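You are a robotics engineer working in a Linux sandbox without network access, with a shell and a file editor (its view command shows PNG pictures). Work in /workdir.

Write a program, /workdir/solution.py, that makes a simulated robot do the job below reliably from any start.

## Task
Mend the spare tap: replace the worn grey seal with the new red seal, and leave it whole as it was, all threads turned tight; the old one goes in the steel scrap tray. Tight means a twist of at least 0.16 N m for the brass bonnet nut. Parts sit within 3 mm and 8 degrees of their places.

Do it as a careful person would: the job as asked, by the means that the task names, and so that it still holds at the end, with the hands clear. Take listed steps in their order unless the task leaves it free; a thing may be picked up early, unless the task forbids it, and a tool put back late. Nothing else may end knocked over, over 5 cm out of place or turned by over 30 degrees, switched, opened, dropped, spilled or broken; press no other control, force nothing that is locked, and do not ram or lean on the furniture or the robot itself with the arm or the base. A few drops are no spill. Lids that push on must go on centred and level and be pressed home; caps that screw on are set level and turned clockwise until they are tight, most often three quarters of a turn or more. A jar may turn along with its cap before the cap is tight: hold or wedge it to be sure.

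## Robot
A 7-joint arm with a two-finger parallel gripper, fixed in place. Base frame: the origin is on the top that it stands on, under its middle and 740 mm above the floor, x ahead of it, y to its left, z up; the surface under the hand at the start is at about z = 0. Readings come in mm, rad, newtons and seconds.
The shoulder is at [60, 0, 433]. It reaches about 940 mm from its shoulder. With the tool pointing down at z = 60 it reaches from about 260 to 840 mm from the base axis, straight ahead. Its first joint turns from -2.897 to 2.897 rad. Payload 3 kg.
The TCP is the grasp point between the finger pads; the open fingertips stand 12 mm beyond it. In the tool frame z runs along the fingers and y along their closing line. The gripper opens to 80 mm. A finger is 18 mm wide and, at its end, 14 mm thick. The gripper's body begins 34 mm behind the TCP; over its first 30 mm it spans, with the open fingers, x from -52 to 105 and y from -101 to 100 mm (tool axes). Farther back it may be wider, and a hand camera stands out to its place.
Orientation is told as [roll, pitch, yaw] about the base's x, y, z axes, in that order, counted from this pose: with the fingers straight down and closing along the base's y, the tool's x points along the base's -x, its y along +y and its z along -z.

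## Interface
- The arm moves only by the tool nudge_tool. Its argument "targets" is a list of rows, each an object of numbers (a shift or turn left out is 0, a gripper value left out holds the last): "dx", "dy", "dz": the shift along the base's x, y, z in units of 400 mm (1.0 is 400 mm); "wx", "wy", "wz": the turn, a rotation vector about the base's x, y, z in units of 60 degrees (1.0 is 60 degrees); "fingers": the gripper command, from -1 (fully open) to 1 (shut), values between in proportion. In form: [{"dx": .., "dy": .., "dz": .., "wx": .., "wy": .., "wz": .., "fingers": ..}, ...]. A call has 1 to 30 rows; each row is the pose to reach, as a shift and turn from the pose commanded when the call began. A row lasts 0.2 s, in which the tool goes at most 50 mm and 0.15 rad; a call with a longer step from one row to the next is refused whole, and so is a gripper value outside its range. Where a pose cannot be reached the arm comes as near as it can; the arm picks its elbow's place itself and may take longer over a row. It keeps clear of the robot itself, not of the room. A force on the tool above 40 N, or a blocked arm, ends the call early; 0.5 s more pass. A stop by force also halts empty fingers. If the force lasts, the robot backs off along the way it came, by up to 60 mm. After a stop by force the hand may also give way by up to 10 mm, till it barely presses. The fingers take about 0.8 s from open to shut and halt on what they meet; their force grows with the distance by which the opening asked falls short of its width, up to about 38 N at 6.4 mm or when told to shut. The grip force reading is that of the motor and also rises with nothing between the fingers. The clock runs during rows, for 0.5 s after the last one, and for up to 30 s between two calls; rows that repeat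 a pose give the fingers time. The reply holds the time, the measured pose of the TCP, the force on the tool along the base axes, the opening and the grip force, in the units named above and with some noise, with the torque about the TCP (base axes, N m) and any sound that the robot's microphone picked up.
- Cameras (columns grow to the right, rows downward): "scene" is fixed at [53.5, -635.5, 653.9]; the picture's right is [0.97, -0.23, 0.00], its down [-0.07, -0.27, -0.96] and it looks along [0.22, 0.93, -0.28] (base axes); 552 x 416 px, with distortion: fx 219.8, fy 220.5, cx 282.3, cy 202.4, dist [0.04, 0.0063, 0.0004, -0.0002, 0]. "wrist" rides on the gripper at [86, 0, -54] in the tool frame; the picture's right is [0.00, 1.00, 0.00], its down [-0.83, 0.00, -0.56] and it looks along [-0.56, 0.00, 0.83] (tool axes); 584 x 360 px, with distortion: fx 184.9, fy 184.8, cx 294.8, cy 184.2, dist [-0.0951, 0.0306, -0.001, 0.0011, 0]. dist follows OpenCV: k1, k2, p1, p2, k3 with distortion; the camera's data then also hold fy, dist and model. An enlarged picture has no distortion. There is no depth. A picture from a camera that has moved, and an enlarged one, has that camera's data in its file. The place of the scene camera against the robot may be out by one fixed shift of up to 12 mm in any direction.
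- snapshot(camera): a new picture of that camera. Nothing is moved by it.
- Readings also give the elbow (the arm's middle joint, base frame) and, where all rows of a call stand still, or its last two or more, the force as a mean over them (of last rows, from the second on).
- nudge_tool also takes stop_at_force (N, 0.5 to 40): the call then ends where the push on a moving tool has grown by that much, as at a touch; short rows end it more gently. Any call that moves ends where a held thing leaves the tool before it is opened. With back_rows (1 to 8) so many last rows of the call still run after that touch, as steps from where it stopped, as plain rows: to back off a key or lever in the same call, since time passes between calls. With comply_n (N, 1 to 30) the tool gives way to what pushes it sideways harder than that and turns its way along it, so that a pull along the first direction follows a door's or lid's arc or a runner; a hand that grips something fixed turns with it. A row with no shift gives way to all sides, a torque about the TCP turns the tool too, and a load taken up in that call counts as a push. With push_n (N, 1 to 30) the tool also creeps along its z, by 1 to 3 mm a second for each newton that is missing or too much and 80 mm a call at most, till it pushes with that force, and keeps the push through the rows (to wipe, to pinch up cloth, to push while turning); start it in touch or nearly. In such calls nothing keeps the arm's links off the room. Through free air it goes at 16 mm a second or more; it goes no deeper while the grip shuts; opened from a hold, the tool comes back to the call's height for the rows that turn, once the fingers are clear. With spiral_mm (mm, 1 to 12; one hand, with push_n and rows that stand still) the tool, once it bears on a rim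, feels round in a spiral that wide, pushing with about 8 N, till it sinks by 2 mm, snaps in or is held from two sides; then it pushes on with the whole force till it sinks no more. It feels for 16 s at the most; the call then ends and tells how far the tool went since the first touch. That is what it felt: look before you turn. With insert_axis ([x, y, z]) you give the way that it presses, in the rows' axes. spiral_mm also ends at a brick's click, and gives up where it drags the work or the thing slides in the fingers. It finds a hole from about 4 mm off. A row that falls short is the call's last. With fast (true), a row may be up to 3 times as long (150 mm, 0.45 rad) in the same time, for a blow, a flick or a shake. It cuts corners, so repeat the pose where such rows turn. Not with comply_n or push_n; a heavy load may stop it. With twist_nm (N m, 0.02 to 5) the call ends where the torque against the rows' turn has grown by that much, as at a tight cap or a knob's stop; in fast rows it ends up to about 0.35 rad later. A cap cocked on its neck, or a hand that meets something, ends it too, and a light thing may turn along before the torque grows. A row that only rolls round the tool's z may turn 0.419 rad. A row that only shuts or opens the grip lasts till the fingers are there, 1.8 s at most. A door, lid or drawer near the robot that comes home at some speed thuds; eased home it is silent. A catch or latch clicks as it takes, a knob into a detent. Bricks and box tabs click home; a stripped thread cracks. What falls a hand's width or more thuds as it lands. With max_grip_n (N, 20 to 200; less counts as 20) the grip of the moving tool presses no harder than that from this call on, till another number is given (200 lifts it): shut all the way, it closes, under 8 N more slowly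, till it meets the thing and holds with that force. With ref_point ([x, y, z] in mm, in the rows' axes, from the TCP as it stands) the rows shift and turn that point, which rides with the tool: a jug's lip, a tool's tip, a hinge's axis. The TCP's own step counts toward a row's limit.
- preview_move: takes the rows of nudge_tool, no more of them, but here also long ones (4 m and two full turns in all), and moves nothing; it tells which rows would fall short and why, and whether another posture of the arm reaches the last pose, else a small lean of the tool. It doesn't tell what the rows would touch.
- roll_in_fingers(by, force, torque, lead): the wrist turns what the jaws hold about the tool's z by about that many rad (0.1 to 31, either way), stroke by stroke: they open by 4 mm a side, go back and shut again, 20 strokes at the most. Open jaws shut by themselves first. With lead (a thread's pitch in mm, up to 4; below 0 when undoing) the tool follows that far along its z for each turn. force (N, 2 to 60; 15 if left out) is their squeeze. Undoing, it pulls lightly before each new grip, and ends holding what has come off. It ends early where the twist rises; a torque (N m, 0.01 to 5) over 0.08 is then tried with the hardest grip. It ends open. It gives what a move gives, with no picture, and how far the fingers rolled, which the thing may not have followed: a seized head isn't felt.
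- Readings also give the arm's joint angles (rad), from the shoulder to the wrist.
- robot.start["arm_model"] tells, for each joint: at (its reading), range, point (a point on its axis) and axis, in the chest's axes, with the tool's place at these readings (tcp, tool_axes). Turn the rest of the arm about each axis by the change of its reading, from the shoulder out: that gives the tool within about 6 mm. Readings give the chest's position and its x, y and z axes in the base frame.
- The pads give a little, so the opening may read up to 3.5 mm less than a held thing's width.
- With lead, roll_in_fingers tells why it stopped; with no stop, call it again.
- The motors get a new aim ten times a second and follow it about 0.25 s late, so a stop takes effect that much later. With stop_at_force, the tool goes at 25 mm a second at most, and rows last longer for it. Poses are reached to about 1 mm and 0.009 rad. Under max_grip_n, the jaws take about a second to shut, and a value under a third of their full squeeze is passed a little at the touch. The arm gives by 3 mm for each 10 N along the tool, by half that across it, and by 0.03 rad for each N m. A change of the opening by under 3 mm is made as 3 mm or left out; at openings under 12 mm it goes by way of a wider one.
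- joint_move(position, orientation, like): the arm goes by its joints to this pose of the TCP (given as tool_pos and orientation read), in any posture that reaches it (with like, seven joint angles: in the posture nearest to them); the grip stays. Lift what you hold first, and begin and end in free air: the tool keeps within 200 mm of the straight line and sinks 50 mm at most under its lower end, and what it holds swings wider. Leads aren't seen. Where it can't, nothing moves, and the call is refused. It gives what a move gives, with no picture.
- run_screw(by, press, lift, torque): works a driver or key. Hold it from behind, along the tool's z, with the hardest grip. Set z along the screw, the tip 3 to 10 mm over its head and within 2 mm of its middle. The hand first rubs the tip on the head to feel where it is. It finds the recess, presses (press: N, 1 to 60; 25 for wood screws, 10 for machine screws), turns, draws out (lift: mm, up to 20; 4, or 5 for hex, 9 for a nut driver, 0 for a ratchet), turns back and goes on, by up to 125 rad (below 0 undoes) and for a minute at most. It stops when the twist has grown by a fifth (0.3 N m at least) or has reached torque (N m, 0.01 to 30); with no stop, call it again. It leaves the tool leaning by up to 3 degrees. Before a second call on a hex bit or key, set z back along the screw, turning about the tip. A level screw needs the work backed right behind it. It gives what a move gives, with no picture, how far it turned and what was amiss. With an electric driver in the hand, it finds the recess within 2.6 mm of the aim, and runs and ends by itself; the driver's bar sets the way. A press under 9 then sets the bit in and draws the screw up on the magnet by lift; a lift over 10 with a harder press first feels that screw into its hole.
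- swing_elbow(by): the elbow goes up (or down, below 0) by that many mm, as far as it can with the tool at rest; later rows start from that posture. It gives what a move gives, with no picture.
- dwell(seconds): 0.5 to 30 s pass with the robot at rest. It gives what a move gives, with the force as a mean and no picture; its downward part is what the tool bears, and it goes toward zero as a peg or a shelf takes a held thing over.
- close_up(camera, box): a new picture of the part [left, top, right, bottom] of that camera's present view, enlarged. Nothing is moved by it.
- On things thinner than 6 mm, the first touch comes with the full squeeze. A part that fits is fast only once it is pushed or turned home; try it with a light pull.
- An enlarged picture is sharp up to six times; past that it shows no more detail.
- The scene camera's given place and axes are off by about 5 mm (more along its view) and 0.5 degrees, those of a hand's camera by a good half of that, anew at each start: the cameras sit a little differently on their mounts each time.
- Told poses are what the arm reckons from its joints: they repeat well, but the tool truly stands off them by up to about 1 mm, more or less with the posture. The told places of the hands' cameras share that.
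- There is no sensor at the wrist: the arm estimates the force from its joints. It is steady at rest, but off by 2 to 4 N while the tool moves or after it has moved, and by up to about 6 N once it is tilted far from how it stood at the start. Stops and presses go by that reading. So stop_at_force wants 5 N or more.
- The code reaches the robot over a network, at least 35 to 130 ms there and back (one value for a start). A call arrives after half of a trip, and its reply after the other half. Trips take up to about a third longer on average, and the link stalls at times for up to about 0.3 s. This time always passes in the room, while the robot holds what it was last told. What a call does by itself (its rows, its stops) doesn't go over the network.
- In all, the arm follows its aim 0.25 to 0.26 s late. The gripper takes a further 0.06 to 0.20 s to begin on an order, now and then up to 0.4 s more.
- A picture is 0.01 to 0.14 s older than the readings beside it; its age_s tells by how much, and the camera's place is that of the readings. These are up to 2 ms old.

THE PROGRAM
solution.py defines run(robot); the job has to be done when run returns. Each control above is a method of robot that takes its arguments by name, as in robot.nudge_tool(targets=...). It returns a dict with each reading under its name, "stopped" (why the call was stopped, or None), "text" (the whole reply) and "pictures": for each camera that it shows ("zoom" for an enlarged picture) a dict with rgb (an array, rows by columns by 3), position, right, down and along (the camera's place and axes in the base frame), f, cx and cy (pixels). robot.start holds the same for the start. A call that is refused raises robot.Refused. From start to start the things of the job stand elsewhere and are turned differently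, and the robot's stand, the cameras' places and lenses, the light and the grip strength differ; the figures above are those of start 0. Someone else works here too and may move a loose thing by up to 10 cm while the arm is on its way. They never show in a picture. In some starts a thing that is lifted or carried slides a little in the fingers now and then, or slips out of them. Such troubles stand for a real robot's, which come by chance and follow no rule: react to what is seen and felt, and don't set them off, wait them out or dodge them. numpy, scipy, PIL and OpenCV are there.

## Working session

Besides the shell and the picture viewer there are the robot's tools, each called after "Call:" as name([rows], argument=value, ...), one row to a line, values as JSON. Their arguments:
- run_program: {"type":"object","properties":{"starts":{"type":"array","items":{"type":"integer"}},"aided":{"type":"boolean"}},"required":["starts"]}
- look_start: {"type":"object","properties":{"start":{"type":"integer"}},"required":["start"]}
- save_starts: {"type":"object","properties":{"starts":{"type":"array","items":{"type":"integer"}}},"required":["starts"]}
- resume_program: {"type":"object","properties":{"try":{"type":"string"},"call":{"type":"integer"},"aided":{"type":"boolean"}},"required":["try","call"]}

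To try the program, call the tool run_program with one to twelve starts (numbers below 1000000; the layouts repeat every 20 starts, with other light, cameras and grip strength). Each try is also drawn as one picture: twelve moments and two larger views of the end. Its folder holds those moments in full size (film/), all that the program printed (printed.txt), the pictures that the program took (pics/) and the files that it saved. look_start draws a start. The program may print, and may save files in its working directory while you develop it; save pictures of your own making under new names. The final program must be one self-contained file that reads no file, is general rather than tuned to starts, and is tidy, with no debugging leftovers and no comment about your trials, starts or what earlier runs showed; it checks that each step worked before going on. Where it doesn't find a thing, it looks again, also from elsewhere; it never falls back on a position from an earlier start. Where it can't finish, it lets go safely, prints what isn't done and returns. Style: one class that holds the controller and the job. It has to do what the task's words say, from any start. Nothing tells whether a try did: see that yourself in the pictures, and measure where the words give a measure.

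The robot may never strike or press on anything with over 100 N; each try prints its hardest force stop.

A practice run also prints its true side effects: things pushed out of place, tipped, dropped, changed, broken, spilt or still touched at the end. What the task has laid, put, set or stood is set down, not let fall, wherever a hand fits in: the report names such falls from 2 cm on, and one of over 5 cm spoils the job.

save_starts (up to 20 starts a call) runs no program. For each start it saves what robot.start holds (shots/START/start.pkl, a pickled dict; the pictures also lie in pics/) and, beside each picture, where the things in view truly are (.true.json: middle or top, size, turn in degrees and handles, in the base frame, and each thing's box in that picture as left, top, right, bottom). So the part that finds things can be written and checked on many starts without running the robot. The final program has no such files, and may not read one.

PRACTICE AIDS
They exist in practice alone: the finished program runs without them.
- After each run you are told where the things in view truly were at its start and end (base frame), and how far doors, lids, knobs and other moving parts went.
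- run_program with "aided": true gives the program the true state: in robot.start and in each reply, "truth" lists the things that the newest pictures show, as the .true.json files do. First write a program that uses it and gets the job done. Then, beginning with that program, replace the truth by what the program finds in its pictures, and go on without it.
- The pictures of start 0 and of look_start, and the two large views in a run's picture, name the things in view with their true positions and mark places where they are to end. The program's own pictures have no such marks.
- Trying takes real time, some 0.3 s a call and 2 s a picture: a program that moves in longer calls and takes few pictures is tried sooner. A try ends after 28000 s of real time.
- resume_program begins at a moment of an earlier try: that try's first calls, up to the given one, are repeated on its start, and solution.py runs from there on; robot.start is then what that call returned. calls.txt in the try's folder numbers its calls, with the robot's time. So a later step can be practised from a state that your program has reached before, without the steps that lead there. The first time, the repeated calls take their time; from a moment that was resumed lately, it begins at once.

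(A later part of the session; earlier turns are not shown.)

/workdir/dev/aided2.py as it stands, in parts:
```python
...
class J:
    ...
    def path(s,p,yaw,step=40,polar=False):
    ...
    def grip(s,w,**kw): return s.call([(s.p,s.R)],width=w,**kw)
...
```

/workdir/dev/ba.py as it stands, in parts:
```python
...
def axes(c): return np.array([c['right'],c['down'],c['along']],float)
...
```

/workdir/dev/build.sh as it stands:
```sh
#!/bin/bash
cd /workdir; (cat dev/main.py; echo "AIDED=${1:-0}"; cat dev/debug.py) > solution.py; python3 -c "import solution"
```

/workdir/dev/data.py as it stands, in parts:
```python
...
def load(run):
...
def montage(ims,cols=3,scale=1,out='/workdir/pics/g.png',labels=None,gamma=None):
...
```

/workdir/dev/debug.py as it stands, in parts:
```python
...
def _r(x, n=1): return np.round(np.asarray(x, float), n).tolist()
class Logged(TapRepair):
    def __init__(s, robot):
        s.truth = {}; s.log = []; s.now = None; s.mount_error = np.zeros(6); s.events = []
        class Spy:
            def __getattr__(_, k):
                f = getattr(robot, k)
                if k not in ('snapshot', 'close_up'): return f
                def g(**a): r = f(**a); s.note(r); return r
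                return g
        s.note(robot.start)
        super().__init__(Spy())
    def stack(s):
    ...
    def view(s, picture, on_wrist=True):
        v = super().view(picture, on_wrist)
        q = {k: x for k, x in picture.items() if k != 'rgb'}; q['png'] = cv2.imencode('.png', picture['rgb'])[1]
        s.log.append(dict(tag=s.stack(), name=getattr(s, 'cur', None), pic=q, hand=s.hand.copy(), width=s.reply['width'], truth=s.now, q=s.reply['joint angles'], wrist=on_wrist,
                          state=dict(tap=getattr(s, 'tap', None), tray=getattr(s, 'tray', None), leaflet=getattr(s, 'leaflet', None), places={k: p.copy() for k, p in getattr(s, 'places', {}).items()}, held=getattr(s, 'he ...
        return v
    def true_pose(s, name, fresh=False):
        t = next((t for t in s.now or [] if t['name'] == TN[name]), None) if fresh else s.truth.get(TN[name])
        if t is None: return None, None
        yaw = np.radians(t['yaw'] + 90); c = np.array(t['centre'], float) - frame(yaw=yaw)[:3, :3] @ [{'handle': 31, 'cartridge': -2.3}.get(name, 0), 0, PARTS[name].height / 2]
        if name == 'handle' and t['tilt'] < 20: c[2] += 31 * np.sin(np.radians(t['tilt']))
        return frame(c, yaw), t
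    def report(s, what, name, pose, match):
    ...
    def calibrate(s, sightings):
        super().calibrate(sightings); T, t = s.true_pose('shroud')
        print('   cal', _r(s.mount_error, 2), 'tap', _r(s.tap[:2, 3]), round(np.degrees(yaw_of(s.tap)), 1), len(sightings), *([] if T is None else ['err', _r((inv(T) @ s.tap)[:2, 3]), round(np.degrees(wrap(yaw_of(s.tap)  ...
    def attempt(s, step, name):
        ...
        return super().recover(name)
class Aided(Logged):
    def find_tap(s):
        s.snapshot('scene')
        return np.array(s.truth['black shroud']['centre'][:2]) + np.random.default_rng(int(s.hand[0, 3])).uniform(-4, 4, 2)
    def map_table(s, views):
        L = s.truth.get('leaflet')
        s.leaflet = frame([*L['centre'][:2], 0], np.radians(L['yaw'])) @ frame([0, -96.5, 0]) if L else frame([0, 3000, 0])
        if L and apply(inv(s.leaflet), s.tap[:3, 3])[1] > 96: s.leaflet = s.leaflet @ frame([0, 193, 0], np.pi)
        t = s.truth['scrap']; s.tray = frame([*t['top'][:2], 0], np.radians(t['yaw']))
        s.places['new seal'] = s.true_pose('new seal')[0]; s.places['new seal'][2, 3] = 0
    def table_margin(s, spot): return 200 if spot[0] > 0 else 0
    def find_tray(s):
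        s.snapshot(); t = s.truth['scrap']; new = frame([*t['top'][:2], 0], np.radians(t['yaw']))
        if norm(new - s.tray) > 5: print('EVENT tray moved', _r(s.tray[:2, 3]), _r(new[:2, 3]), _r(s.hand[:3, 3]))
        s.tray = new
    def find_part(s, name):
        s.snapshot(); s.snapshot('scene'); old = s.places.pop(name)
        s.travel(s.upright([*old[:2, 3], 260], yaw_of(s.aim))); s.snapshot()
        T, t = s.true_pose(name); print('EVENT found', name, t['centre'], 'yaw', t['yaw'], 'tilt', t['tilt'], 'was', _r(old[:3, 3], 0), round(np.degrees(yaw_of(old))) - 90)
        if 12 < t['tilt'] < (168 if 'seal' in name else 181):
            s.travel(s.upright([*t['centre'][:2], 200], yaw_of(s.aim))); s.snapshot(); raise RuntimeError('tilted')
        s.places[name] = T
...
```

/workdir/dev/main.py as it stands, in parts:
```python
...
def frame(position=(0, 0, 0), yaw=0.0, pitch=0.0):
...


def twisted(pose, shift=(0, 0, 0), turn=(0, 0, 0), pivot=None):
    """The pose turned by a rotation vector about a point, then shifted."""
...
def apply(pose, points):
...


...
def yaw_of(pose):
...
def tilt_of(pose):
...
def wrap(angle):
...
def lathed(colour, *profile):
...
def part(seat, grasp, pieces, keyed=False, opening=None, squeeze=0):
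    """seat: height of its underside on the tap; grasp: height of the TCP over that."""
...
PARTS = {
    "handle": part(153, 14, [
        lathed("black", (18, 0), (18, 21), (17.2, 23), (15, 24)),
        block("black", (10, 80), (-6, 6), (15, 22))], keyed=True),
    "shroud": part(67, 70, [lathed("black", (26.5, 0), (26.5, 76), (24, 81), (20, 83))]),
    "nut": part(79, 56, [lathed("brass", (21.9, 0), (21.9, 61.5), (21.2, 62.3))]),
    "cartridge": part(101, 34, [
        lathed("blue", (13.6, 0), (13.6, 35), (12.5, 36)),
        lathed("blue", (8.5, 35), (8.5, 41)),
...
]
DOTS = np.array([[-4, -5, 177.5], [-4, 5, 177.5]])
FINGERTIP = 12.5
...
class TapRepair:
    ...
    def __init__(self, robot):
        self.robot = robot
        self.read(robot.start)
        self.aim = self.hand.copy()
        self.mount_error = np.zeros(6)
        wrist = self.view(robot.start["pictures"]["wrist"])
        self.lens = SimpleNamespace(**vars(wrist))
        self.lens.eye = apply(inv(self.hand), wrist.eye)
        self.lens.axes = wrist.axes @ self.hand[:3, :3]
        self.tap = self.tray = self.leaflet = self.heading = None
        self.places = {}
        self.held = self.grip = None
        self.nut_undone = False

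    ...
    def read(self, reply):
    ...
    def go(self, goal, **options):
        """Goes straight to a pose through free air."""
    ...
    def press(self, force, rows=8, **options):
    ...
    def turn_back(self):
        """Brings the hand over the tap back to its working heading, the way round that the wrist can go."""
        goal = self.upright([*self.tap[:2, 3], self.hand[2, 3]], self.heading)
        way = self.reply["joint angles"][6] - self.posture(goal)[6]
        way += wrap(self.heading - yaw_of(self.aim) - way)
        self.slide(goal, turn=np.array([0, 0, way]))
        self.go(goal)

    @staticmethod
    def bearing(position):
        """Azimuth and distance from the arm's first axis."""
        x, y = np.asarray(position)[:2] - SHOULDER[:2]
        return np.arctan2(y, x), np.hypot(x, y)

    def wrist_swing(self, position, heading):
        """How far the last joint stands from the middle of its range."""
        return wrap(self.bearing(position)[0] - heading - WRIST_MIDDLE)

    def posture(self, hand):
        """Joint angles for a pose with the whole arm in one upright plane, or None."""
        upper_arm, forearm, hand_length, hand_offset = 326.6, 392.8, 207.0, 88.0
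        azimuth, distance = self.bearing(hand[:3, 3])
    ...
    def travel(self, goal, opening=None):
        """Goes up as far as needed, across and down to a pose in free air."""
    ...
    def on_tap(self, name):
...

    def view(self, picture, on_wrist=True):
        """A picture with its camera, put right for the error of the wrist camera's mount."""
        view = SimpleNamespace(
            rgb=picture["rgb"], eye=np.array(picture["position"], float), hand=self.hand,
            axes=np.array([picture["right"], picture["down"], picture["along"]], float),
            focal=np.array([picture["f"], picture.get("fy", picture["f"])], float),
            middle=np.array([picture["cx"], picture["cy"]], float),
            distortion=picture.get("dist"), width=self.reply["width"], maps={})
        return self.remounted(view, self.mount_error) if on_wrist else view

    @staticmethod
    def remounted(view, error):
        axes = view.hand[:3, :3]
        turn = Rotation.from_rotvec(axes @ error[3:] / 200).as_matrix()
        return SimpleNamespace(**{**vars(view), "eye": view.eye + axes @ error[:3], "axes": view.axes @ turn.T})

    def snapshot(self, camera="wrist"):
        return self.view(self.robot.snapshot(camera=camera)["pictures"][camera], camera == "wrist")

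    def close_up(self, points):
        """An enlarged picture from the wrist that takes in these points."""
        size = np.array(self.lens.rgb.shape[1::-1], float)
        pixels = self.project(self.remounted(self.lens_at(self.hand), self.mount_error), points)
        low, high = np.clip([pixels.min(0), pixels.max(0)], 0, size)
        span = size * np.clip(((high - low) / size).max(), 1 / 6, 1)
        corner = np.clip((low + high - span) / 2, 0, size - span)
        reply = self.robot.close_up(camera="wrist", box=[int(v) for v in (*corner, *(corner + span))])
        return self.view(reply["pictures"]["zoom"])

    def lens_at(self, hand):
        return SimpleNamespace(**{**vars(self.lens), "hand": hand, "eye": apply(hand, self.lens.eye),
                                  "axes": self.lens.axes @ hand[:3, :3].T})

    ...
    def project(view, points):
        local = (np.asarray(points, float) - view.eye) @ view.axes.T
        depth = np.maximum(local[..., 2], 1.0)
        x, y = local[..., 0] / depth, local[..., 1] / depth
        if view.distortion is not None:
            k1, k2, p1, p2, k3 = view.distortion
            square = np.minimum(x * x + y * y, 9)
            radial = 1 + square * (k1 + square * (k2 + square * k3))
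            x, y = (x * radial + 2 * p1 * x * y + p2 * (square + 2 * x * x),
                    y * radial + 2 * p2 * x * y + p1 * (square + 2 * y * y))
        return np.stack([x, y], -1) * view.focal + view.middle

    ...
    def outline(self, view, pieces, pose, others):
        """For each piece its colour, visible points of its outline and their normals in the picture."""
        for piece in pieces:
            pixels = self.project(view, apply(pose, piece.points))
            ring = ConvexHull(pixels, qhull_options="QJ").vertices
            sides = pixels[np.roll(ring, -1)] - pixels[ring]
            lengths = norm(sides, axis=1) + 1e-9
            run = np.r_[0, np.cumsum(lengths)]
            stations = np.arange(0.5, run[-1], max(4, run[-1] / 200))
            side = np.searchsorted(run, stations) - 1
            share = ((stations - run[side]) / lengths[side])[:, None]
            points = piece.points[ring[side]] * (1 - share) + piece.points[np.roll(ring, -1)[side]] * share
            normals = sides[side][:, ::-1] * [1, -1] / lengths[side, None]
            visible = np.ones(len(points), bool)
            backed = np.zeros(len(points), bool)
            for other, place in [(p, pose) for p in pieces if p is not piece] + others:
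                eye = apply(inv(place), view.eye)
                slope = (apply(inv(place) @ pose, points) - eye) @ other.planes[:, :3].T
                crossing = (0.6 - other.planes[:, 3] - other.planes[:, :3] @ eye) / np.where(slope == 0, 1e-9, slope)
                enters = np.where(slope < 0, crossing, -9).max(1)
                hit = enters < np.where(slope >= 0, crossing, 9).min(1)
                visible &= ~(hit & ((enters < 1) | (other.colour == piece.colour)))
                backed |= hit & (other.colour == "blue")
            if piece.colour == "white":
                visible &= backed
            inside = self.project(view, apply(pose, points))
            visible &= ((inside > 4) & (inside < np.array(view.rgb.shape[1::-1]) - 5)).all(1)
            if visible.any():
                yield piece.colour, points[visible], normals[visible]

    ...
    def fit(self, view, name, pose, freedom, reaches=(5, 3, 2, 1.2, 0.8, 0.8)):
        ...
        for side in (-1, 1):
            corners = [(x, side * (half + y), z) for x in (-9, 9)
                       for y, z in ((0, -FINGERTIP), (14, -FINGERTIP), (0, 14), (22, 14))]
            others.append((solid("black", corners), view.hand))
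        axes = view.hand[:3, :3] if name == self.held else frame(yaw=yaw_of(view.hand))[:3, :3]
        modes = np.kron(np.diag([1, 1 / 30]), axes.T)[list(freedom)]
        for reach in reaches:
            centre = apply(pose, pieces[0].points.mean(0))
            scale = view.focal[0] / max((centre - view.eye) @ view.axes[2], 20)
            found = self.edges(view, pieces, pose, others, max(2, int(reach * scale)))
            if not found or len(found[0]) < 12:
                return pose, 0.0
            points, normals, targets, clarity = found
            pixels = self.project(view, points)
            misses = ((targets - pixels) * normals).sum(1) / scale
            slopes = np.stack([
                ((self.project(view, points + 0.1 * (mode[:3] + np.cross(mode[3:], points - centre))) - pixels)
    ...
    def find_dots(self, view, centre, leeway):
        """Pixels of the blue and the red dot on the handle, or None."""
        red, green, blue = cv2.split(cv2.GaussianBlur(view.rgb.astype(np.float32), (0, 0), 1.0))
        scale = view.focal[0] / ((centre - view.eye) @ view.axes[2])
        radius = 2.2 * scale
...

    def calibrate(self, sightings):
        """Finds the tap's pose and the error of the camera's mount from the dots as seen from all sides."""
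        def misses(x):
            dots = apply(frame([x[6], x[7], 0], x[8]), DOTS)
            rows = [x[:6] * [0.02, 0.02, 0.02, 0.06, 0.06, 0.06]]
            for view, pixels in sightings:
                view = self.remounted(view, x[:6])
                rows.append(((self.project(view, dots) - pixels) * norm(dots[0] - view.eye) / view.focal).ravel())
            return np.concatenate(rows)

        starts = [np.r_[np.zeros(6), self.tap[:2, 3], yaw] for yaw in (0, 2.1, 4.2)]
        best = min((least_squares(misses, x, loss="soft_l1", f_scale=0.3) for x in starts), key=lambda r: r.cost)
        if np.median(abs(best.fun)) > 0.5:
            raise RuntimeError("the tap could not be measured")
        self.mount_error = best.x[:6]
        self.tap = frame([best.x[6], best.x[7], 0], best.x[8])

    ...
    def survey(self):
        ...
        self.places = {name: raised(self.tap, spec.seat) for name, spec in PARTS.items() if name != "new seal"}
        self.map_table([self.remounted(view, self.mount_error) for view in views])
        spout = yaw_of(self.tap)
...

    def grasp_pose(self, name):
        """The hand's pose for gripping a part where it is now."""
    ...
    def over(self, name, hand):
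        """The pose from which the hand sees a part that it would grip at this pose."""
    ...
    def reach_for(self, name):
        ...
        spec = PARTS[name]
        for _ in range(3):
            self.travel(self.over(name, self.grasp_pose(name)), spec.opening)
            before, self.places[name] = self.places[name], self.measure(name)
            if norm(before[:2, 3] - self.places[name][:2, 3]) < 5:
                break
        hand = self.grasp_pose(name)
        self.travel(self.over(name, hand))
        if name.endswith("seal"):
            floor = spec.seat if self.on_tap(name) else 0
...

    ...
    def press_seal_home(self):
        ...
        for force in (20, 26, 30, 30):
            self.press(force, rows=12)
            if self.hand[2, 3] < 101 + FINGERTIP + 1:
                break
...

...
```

```bash
cd /workdir && python3 - <<'E'
import re
s=open('dev/main.py').read()
s=s.replace('''        self.mount_error = np.zeros(6)
        wrist = self.view(robot.start["pictures"]["wrist"])
        self.lens = SimpleNamespace(**vars(wrist))
        self.lens.eye = apply(inv(self.hand), wrist.eye)
        self.lens.axes = wrist.axes @ self.hand[:3, :3]
''','''        self.lens = self.view(robot.start["pictures"]["wrist"], on_wrist=False)
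        self.mount = inv(self.hand) @ self.lens.camera
''')
old=s[s.index('    def view(self, picture'):s.index('    def snapshot(')]
new='''    def view(self, picture, on_wrist=True):
        """A picture with its camera, whose frame has x to the right, y down and z along the view."""
        camera = frame(picture["position"])
        camera[:3, :3] = np.transpose([picture["right"], picture["down"], picture["along"]])
        return SimpleNamespace(
            rgb=picture["rgb"], camera=self.hand @ self.mount if on_wrist else camera, hand=self.hand,
            focal=np.array([picture["f"], picture.get("fy", picture["f"])], float),
            middle=np.array([picture["cx"], picture["cy"]], float),
            distortion=picture.get("dist"), width=self.reply["width"], maps={})

    @staticmethod
    def moved_to(view, camera):
        return SimpleNamespace(**{**vars(view), "camera": camera})

'''
s=s.replace(old,new)
s=s.replace('self.project(self.remounted(self.lens_at(self.hand), self.mount_error), points)','self.project(self.moved_to(self.lens, self.hand @ self.mount), points)')
old=s[s.index('    def lens_at('):s.index('    @staticmethod\n    def project')]
s=s.replace(old,'''    @staticmethod
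    def scale_at(view, point):
        """Pixels per mm at a point."""
        return view.focal[0] / max(apply(inv(view.camera), point)[2], 20)

''')
s=s.replace('local = (np.asarray(points, float) - view.eye) @ view.axes.T','local = (np.asarray(points, float) - view.camera[:3, 3]) @ view.camera[:3, :3]')
s=s.replace('eye = apply(inv(place), view.eye)','eye = apply(inv(place), view.camera[:3, 3])')
s=s.replace('scale = view.focal[0] / max((centre - view.eye) @ view.axes[2], 20)','scale = self.scale_at(view, centre)')
s=s.replace('scale = view.focal[0] / ((centre - view.eye) @ view.axes[2])','scale = self.scale_at(view, centre)')
old=s[s.index('        def misses(x):\n            dots'):s.index('        starts = [np.r_[np.zeros(6), self.tap')]
s=s.replace(old,'''        def misses(x):
            dots = apply(frame([x[6], x[7], 0], x[8]), DOTS)
            mount = twisted(self.mount, x[:3], x[3:6] / 200)
            rows = [x[:6] * [0.02, 0.02, 0.02, 0.06, 0.06, 0.06]]
            for view, pixels in sightings:
                view = self.moved_to(view, view.hand @ mount)
                rows.append((self.project(view, dots) - pixels).ravel() / self.scale_at(view, dots[0]))
            return np.concatenate(rows)

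''')
s=s.replace('self.mount_error = best.x[:6]','self.mount = twisted(self.mount, best.x[:3], best.x[3:6] / 200)')
s=s.replace('[self.remounted(view, self.mount_error) for view in views]','[self.moved_to(view, view.hand @ self.mount) for view in views]')
open('dev/main.py','w').write(s)
d=open('dev/debug.py').read()
d=d.replace("s.mount_error = np.zeros(6); ","").replace("mount_error=s.mount_error","mount=getattr(s, 'mount', None)").replace("_r(s.mount_error, 2)","_r(s.mount[:3, 3], 1)")
open('dev/debug.py','w').write(d)
E
grep -n "mount_error\|\.eye\|\.axes" dev/main.py
cat > dev/off.py <<'E'
"""offline replay helpers"""
import sys; sys.path.insert(0,'/workdir/dev')
import importlib, main as M
from main import *
from data import load, montage
TN = {"handle": "black tap handle", "shroud": "black shroud", "nut": "brass bonnet nut", "cartridge": "blue tap cartridge", "old seal": "worn grey seal", "new seal": "new red seal"}
def r(x,n=1): return np.round(np.asarray(x,float),n).tolist()
def truth(e,name): return next((t for t in e['truth'] or [] if t['name']==TN.get(name,name)),None)
def true_pose(e,name):
    t=truth(e,name)
    if t is None: return None
    yaw=np.radians(t['yaw']+90); pitch=np.radians(t['tilt']) if name=='handle' and t['tilt']<10 else 0
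    R=frame(yaw=yaw,pitch=pitch)
    return frame(np.array(t['centre'],float)-R[:3,:3]@[{'handle':31,'cartridge':-2.3}.get(name,0),0,PARTS[name].height/2],yaw,pitch)
def job(L):
    j=object.__new__(TapRepair); e=L[0]; j.hand=e['hand']; j.reply={'width':e['width']}
    j.lens=j.view(e['pic'],False); j.mount=inv(j.hand)@j.lens.camera; j.places={}; j.held=j.grip=j.tap=j.tray=j.leaflet=None
    return j
def at(j,e,state=True):
    j.hand=e['hand']; j.reply={'width':e['width']}
    if state:
        for k,v in e['state'].items():
            if k!='mount': setattr(j,k,{a:b.copy() for a,b in v.items()} if k=='places' else v)
    return j.view(e['pic'],e['wrist'])
def recal(j,L):
    S=[]; 
    for e in L:
        if e['tag']=='survey' and 'dist' not in e['pic']:
            v=at(j,e); d=j.find_dots(v,np.r_[j.tap[:2,3],177.5],20)
            if d is not None: S.append((v,d))
    j.calibrate(S); return S
def overlay(j,v,pieces,pose,col=(0,255,0),im=None):
    im=v.rgb.copy() if im is None else im
    for p in pieces:
        px=j.project(v,apply(pose,p.points)); h=cv2.convexHull((px*16).astype(np.int32))
        cv2.polylines(im,[h],True,col,1,cv2.LINE_AA,4)
    return im
E
cat > /tmp/b.py <<'E'
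from off import *
ims=[];lab=[]
for run in ['runs/018_start101','runs/018_start102']:
    L=load(run); j=job(L); recal(j,L); T=true_pose(L[3],'shroud'); print(r(j.mount[:3,3]),r(j.tap[:2,3]),r(T[:3,3]),r((inv(T)@j.tap)[:3,3]))
    for e in L:
        if e['tag'].endswith('look_in_hand') and e['name'] in('cartridge','new seal','old seal','nut'):
            v=at(j,e); T=true_pose(e,e['name']); ims.append(overlay(j,v,PARTS[e['name']].pieces,T)); lab.append(e['tag']+str(truth(e,e['name'])['tilt']))
montage(ims,3,1,labels=lab)
E
PYTHONPATH=dev python3 /tmp/b.py
```

```text
21:    pose = np.eye(4)
30:    motion = np.eye(4)
145:        self.hand = np.eye(4)
525:                change = np.linalg.solve((slopes.T * weights) @ slopes + 0.05 * np.eye(len(modes)),
533:        return self.close_up(np.vstack([corners + margin * way for way in (*np.eye(3), *-np.eye(3))]))Traceback (most recent call last):
  File "/tmp/b.py", line 1, in <module>
    from off import *
  File "/workdir/dev/off.py", line 3, in <module>
    import importlib, main as M
  File "/workdir/dev/main.py", line 11, in <module>
    import cv2
ModuleNotFoundError: No module named 'cv2'
```

View /workdir/pics/g.png

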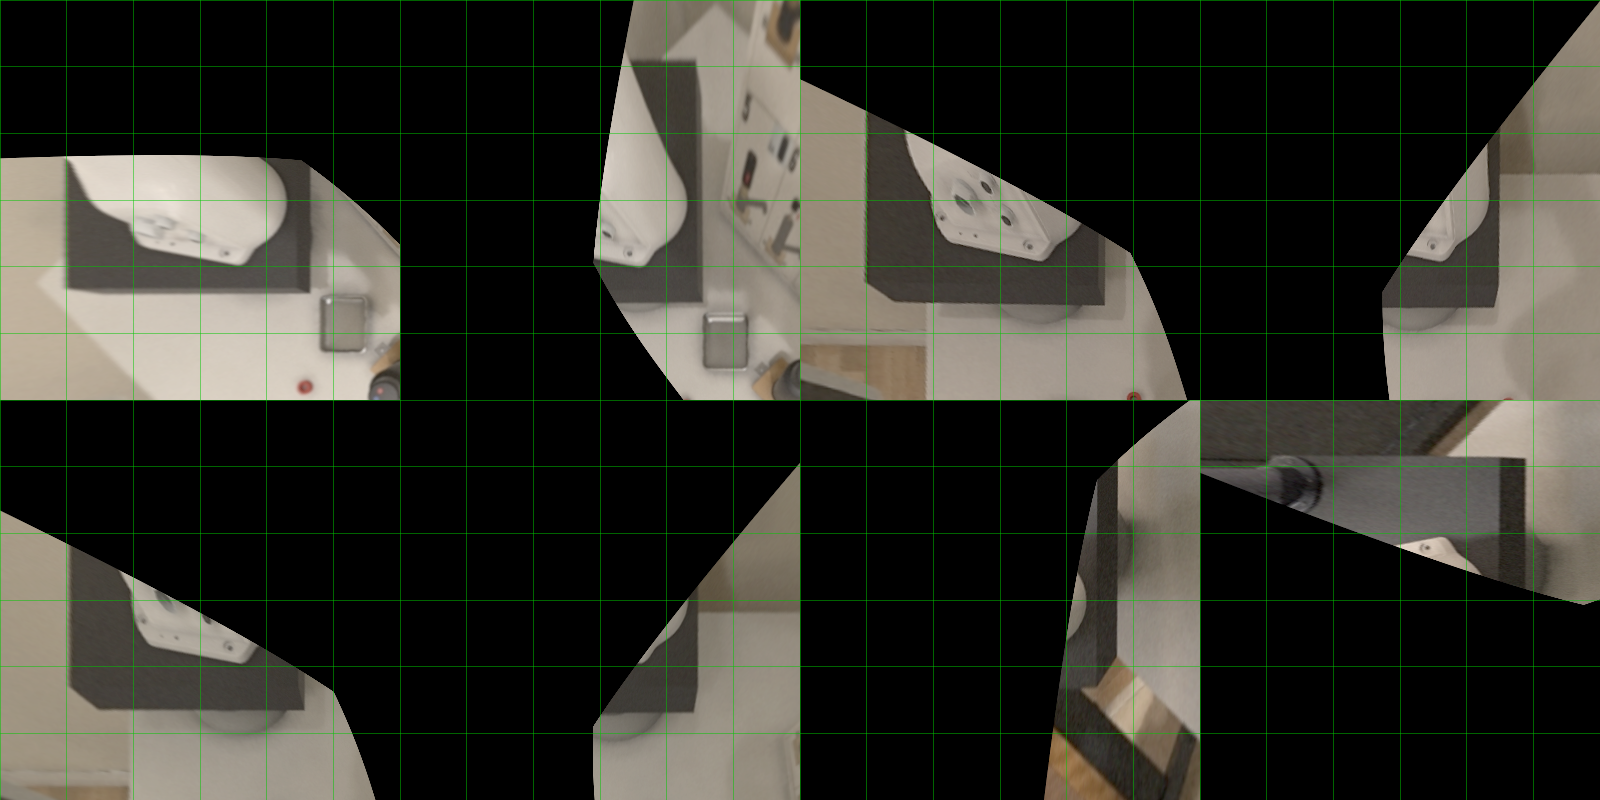

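```bash
cd /workdir && cat > p <<'E'
#!/bin/bash
cd /workdir; PYTHONPATH=$PYTHONPATH:/workdir/dev exec python3 "$@"
E
chmod +x p; ./p /tmp/b.py
```

```text
[-87.2, -1.7, 52.9] [505.6, 273.3] [506.0, 272.0, 67.5] [-1.0, -0.9, -67.5]
[-83.7, -1.4, 47.9] [293.0, -271.8] [294.0, -272.0, 67.5] [-1.0, -0.3, -67.5]
```

View /workdir/pics/g.png

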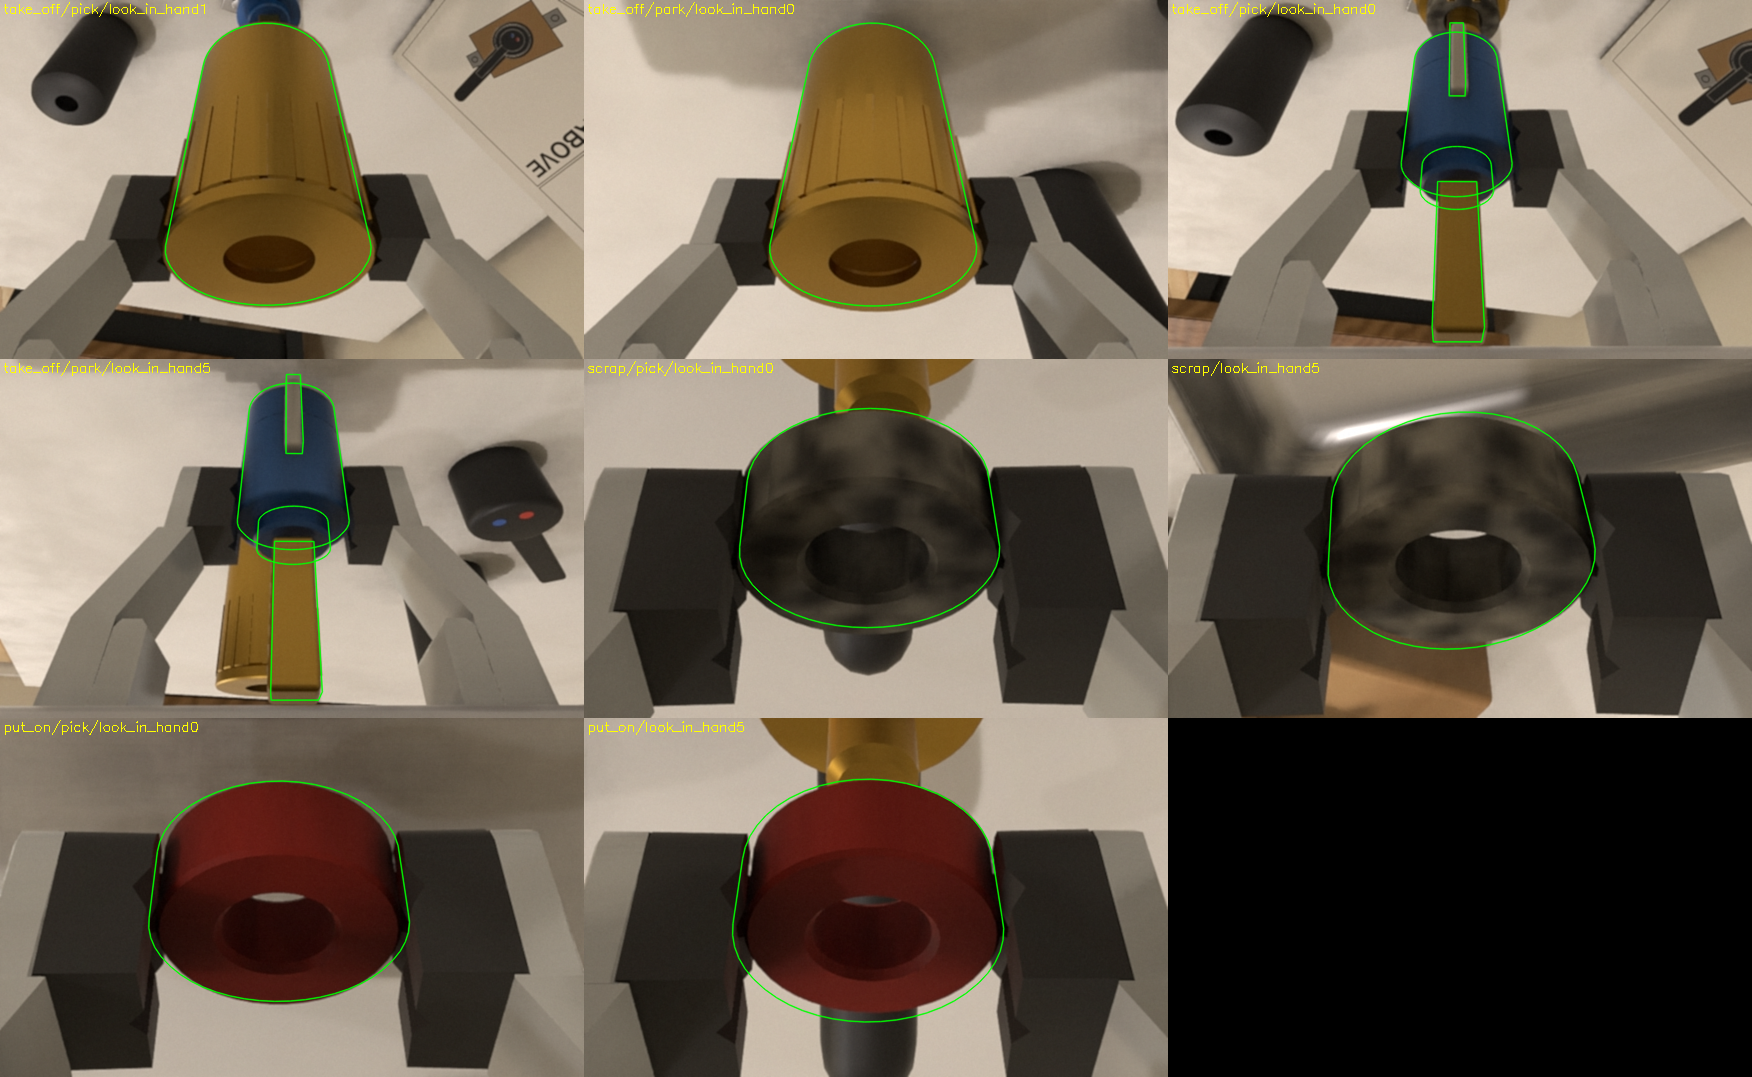

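```bash
cd /workdir && python3 - <<'E'
s=open('dev/main.py').read()
s=s.replace('''    "nut": part(79, 56, [lathed("brass", (21.9, 0), (21.9, 61.5), (21.2, 62.3))]),''','''    "nut": part(79, 56, [
        lathed("brass", (21.9, 0), (21.9, 61.5), (21.2, 62.3)),
        lathed("brass", (22.5, 30), (22.5, 57))]),''')
s=s.replace('DOTS = np.array([[-4, -5, 177.5], [-4, 5, 177.5]])','DOTS = np.array([[-5, -5, 177.5], [-5, 5, 177.5]])')
s=s.replace('''        for _ in range(3):
            self.travel(self.over(name, self.grasp_pose(name)), spec.opening)
            before''','''        for _ in range(3):
            self.travel(self.over(name, self.grasp_pose(name)), spec.opening)
            if name == "handle" and self.on_tap(name):
                break
            before''')
s=s.replace('''        self.travel(self.over(name, hand))
        if name.endswith''','''        self.go(self.over(name, hand))
        if name.endswith''')
s=s.replace('''            self.press(force, rows=12)
            if self.hand[2, 3] < 101 + FINGERTIP + 1:''','''            self.press(force, rows=12)
            if self.stopped or self.hand[2, 3] < 101 + FINGERTIP + 1:''')
open('dev/main.py','w').write(s)
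d=open('dev/debug.py').read()
d=d.replace('''class Aided(Logged):
''','''class Aided(Logged):
    def look_in_hand(s):
        name, before = s.held, s.grip.copy()
        try: super().look_in_hand()
        except LookupError: pass
        T, t = s.true_pose(name, True); s.grip = before
        if T is None: raise LookupError('not seen in hand')
        d = (inv(s.hand) @ T)[:3, 3] - before[:3, 3]; tilt = t['tilt'] - np.degrees(tilt_of(s.hand @ before))
        if norm(d) > 25: raise LookupError('not in hand')
        if norm(d) > 2.2 or abs(tilt) > (5.5 if name == 'handle' else 2.5):
            print('EVENT slide', f"{s.reply['time']:.0f}", s.stack(), name, _r(d), 'tilt', t['tilt'], 'dyaw', round(np.degrees(wrap(yaw_of(T) - yaw_of(s.hand @ before))), 1))
            s.grip[:3, 3] += d
    def measure(s, name):
        try: p = super().measure(name)
        except LookupError: p = None
        T, t = s.true_pose(name, True)
        if T is None or norm(T[:3, 3] - s.places[name][:3, 3]) > 8 or 8 < t['tilt'] < 172: raise LookupError('not where it was')
        if p is None or norm(p[:3, 3] - T[:3, 3]) > 2.5:
            print('EVENT misfit', s.stack(), name, None if p is None else _r(p[:3, 3] - T[:3, 3])); return T
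        return p
''')
d=d.replace('''        if name == 'handle' and t['tilt'] < 20: c[2] += 31 * np.sin(np.radians(t['tilt']))
''','''        if name == 'handle' and t['tilt'] < 20: c[2] += 31 * np.sin(np.radians(t['tilt'])); c[:2] -= 12 * np.sin(np.radians(t['tilt'])) * np.array([np.cos(yaw), np.sin(yaw)])
''')
open('dev/debug.py','w').write(d)
E
dev/build.sh 1
```

```text
(no output)
```

Call:
run_program(starts=[101,102,103,104,105,106], aided=true)

```text
start 101: the program ran to its end; ended at 264 s after 109 calls; force stops 0; side effects: none; picture: runs/019_start101/film.png
truly, at the start (base frame, mm): new red seal middle [598.0, 388.0, 5.0], turned 68.0 degrees; black tap handle middle [492.0, 244.0, 163.0], turned 155.0 degrees; black shroud middle [506.0, 272.0, 109.0], turned 155.0 degrees; scrap top [682.0, 463.0, 4.0], turned -135.0 degrees
truly, at the end (base frame, mm): new red seal middle [598.0, 388.0, 5.0], turned 68.0 degrees; blue tap cartridge middle [501.0, 302.0, 136.0], turned 156.0 degrees; black tap handle middle [370.0, 359.0, 12.0], turned 120.0 degrees; brass bonnet nut middle [470.0, 459.0, 31.0], turned -57.0 degrees; black shroud middle [376.0, 268.0, 41.0], turned -67.0 degrees; worn grey seal middle [506.0, 272.0, 97.0], turned 155.0 degrees; scrap top [682.0, 463.0, 4.0], turned -135.0 degrees; steel scrap tray middle [682.0, 463.0, 11.0], turned -135.0 degrees; leaflet middle [805.0, 255.0, 133.0], turned -119.0 degrees
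EVENT misfit take_off/pick/reach_for nut [0.7, 2.0, 2.9]
EVENT 258  cartridge 'not where it was') hand [505.0, 272.0, 203.0] w 48.8 <- take_off/pick/reach_for/measure
EVENT found cartridge [501.0, 302.0, 136.0] yaw 156.0 tilt 49 was [505.0, 272.0, 101.0] -205
Stopped: tilted. 
cpu 2

start 102: the program ran to its end; ended at 327 s after 167 calls; force stops 1, the hardest at 76 N; side effects: none; picture: runs/019_start102/film.png
truly, at the start (base frame, mm): new red seal middle [96.0, -299.0, 5.0], turned 30.0 degrees; black tap handle middle [322.0, -285.0, 163.0], turned -115.0 degrees; black shroud middle [294.0, -272.0, 109.0], turned -115.0 degrees; scrap top [178.0, -176.0, 4.0], turned -91.0 degrees; leaflet middle [377.0, 0.0, 133.0], turned -48.0 degrees
truly, at the end (base frame, mm): new red seal middle [294.0, -273.0, 96.0], turned -11.0 degrees; blue tap cartridge middle [123.0, -455.0, 33.0], turned -115.0 degrees; black tap handle middle [240.0, -392.0, 12.0], turned -81.0 degrees; brass bonnet nut middle [225.0, -513.0, 31.0], turned -98.0 degrees; black shroud middle [325.0, -439.0, 41.0], turned -63.0 degrees; worn grey seal middle [186.0, -192.0, 9.0], turned 17.0 degrees; scrap top [178.0, -176.0, 4.0], turned -91.0 degrees; steel scrap tray middle [178.0, -176.0, 11.0], turned -91.0 degrees; leaflet middle [377.0, 0.0, 133.0], turned -48.0 degrees
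EVENT slide 219 take_off/pick nut [1.0, -0.1, -2.0] tilt 0 dyaw -0.2
EVENT misfit scrap old seal None
Stopped: the hand was held up on its way. 
cpu 3

start 103: the program ran to its end; ended at 710 s after 378 calls; force stops 1, the hardest at 40 N; side effects: none; picture: runs/019_start103/film.png
truly, at the start (base frame, mm): new red seal middle [187.0, -259.0, 5.0], turned 55.0 degrees; black tap handle middle [176.0, -480.0, 163.0], turned -160.0 degrees; black shroud middle [165.0, -450.0, 109.0], turned -160.0 degrees; scrap top [43.0, -341.0, 4.0], turned -96.0 degrees; leaflet middle [475.0, -370.0, 133.0], turned -98.0 degrees
truly, at the end (base frame, mm): black tap handle middle [176.0, -479.0, 165.0], turned -160.0 degrees; black shroud middle [165.0, -450.0, 109.0], turned -160.0 degrees; worn grey seal middle [44.0, -341.0, 9.0], turned -160.0 degrees; scrap top [43.0, -341.0, 4.0], turned -96.0 degrees; steel scrap tray middle [43.0, -341.0, 11.0], turned -96.0 degrees; leaflet middle [475.0, -370.0, 133.0], turned -98.0 degrees
EVENT misfit take_off/pick/reach_for nut [-0.8, 1.6, 2.5]
EVENT misfit take_off/pick/reach_for cartridge [-0.7, 1.9, 2.3]
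EVENT misfit take_off/park cartridge [-2.3, -0.2, 1.6]
EVENT 314  new seal 'the new seal slipped') hand [186.0, -259.0, 27.0] w 25.8 <- put_on/pick/rise/go/slide
EVENT found new seal [187.0, -259.0, 5.0] yaw 55.0 tilt 0 was [186.0, -259.0, 15.0] 55
EVENT 362  new seal 'not where it was') hand [166.0, -451.0, 137.0] w 16.5 <- put_on/measure
EVENT found new seal [165.0, -451.0, 108.0] yaw 89.0 tilt 0 was [165.0, -450.0, 92.0] -160
EVENT 413  new seal 'not where it was') hand [165.0, -451.0, 137.0] w 15.9 <- put_on/measure
EVENT found new seal [165.0, -451.0, 112.0] yaw 89.0 tilt 8 was [165.0, -450.0, 92.0] -160
EVENT slide 434 put_on/pick new seal [1.1, -0.2, -0.1] tilt 8 dyaw 0.0
EVENT slide 436 put_on new seal [-0.5, 0.7, 0.3] tilt 8 dyaw 0.0
EVENT misfit put_on/pick/reach_for cartridge [-2.1, -0.4, 1.6]
EVENT misfit put_on cartridge [-0.2, 1.8, 2.3]
EVENT misfit put_on nut [-0.6, 1.5, 2.4]
The tap is mended.
cpu 5

start 104: the program ran to its end; ended at 545 s after 272 calls; force stops 0; side effects: none; picture: runs/019_start104/film.png
truly, at the start (base frame, mm): new red seal middle [47.0, -458.0, 5.0], turned -63.0 degrees; black tap handle middle [176.0, -530.0, 163.0], turned -160.0 degrees; black shroud middle [165.0, -500.0, 109.0], turned -160.0 degrees; scrap top [43.0, -337.0, 4.0], turned 101.0 degrees; leaflet middle [459.0, -299.0, 133.0], turned -82.0 degrees
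truly, at the end (base frame, mm): blue tap cartridge middle [165.0, -499.0, 134.0], turned -160.0 degrees; black tap handle middle [33.0, -510.0, 12.0], turned -169.0 degrees; black shroud middle [165.0, -500.0, 109.0], turned -160.0 degrees; steel scrap tray middle [43.0, -337.0, 11.0], turned 101.0 degrees
EVENT misfit put_on cartridge [-1.0, 1.5, 1.9]
EVENT slide 497 put_on/pick shroud [-0.8, -0.5, 2.3] tilt 0 dyaw 0.1
EVENT 538  handle 'the handle slipped') hand [49.0, -626.0, 176.0] w 0.0 <- put_on/travel/go/slide
EVENT found handle [33.0, -510.0, 12.0] yaw -169.0 tilt 180 was [49.0, -626.0, 162.0] -177
Stopped: tilted. 
cpu 5

start 105: the program ran to its end; ended at 620 s after 322 calls; force stops 0; side effects: none; picture: runs/019_start105/film.png
truly, at the start (base frame, mm): new red seal middle [242.0, -183.0, 5.0], turned 176.0 degrees; black tap handle middle [428.0, -321.0, 163.0], turned -115.0 degrees; black shroud middle [400.0, -307.0, 109.0], turned -115.0 degrees; scrap top [309.0, -376.0, 4.0], turned -88.0 degrees; leaflet middle [407.0, 25.0, 133.0], turned -40.0 degrees
truly, at the end (base frame, mm): black tap handle middle [429.0, -319.0, 164.0], turned -114.0 degrees; black shroud middle [400.0, -307.0, 109.0], turned -115.0 degrees; worn grey seal middle [309.0, -376.0, 9.0], turned -52.0 degrees; scrap top [309.0, -376.0, 4.0], turned -88.0 degrees; steel scrap tray middle [309.0, -376.0, 11.0], turned -88.0 degrees; leaflet middle [407.0, 25.0, 133.0], turned -40.0 degrees
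EVENT misfit take_off/pick/reach_for nut [-2.2, 0.4, 2.1]
EVENT misfit take_off/pick/reach_for cartridge [-2.4, 0.7, 1.6]
EVENT 336  new seal 'not where it was') hand [400.0, -307.0, 137.0] w 16.0 <- put_on/measure
EVENT found new seal [400.0, -308.0, 112.0] yaw 148.0 tilt 2 was [400.0, -307.0, 92.0] -115
EVENT slide 391 put_on/pick cartridge [2.2, -0.3, -1.5] tilt 0 dyaw 0.7
EVENT misfit put_on nut [-2.0, 0.4, 2.4]
EVENT slide 560 put_on/pick shroud [0.6, -0.2, 2.1] tilt 0 dyaw 0.0
The tap is mended.
cpu 4

start 106: the program ran to its end; ended at 242 s after 103 calls; force stops 0; side effects: none; picture: runs/019_start106/film.png
truly, at the start (base frame, mm): black tap handle middle [276.0, 421.0, 163.0], turned -160.0 degrees; black shroud middle [265.0, 450.0, 109.0], turned -160.0 degrees; leaflet middle [533.0, 454.0, 133.0], turned -76.0 degrees
truly, at the end (base frame, mm): blue tap cartridge middle [205.0, 416.0, 13.0], turned 156.0 degrees; black tap handle middle [107.0, 414.0, 12.0], turned 174.0 degrees; brass bonnet nut middle [107.0, 556.0, 31.0], turned 168.0 degrees; black shroud middle [177.0, 354.0, 41.0], turned -39.0 degrees; worn grey seal middle [265.0, 450.0, 97.0], turned -160.0 degrees; scrap top [249.0, 609.0, 4.0], turned 163.0 degrees; steel scrap tray middle [249.0, 609.0, 11.0], turned 163.0 degrees; leaflet middle [533.0, 454.0, 133.0], turned -76.0 degrees
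EVENT misfit take_off/pick/reach_for nut [0.6, 3.7, 4.0]
EVENT slide 222 take_off/park nut [2.6, 1.0, 0.7] tilt 3 dyaw 31.0
EVENT 235  cartridge 'not where it was') hand [266.0, 450.0, 202.0] w 48.8 <- take_off/pick/reach_for/measure
EVENT found cartridge [205.0, 416.0, 13.0] yaw 156.0 tilt 90 was [266.0, 450.0, 101.0] -160
Stopped: tilted. 
cpu 2
```

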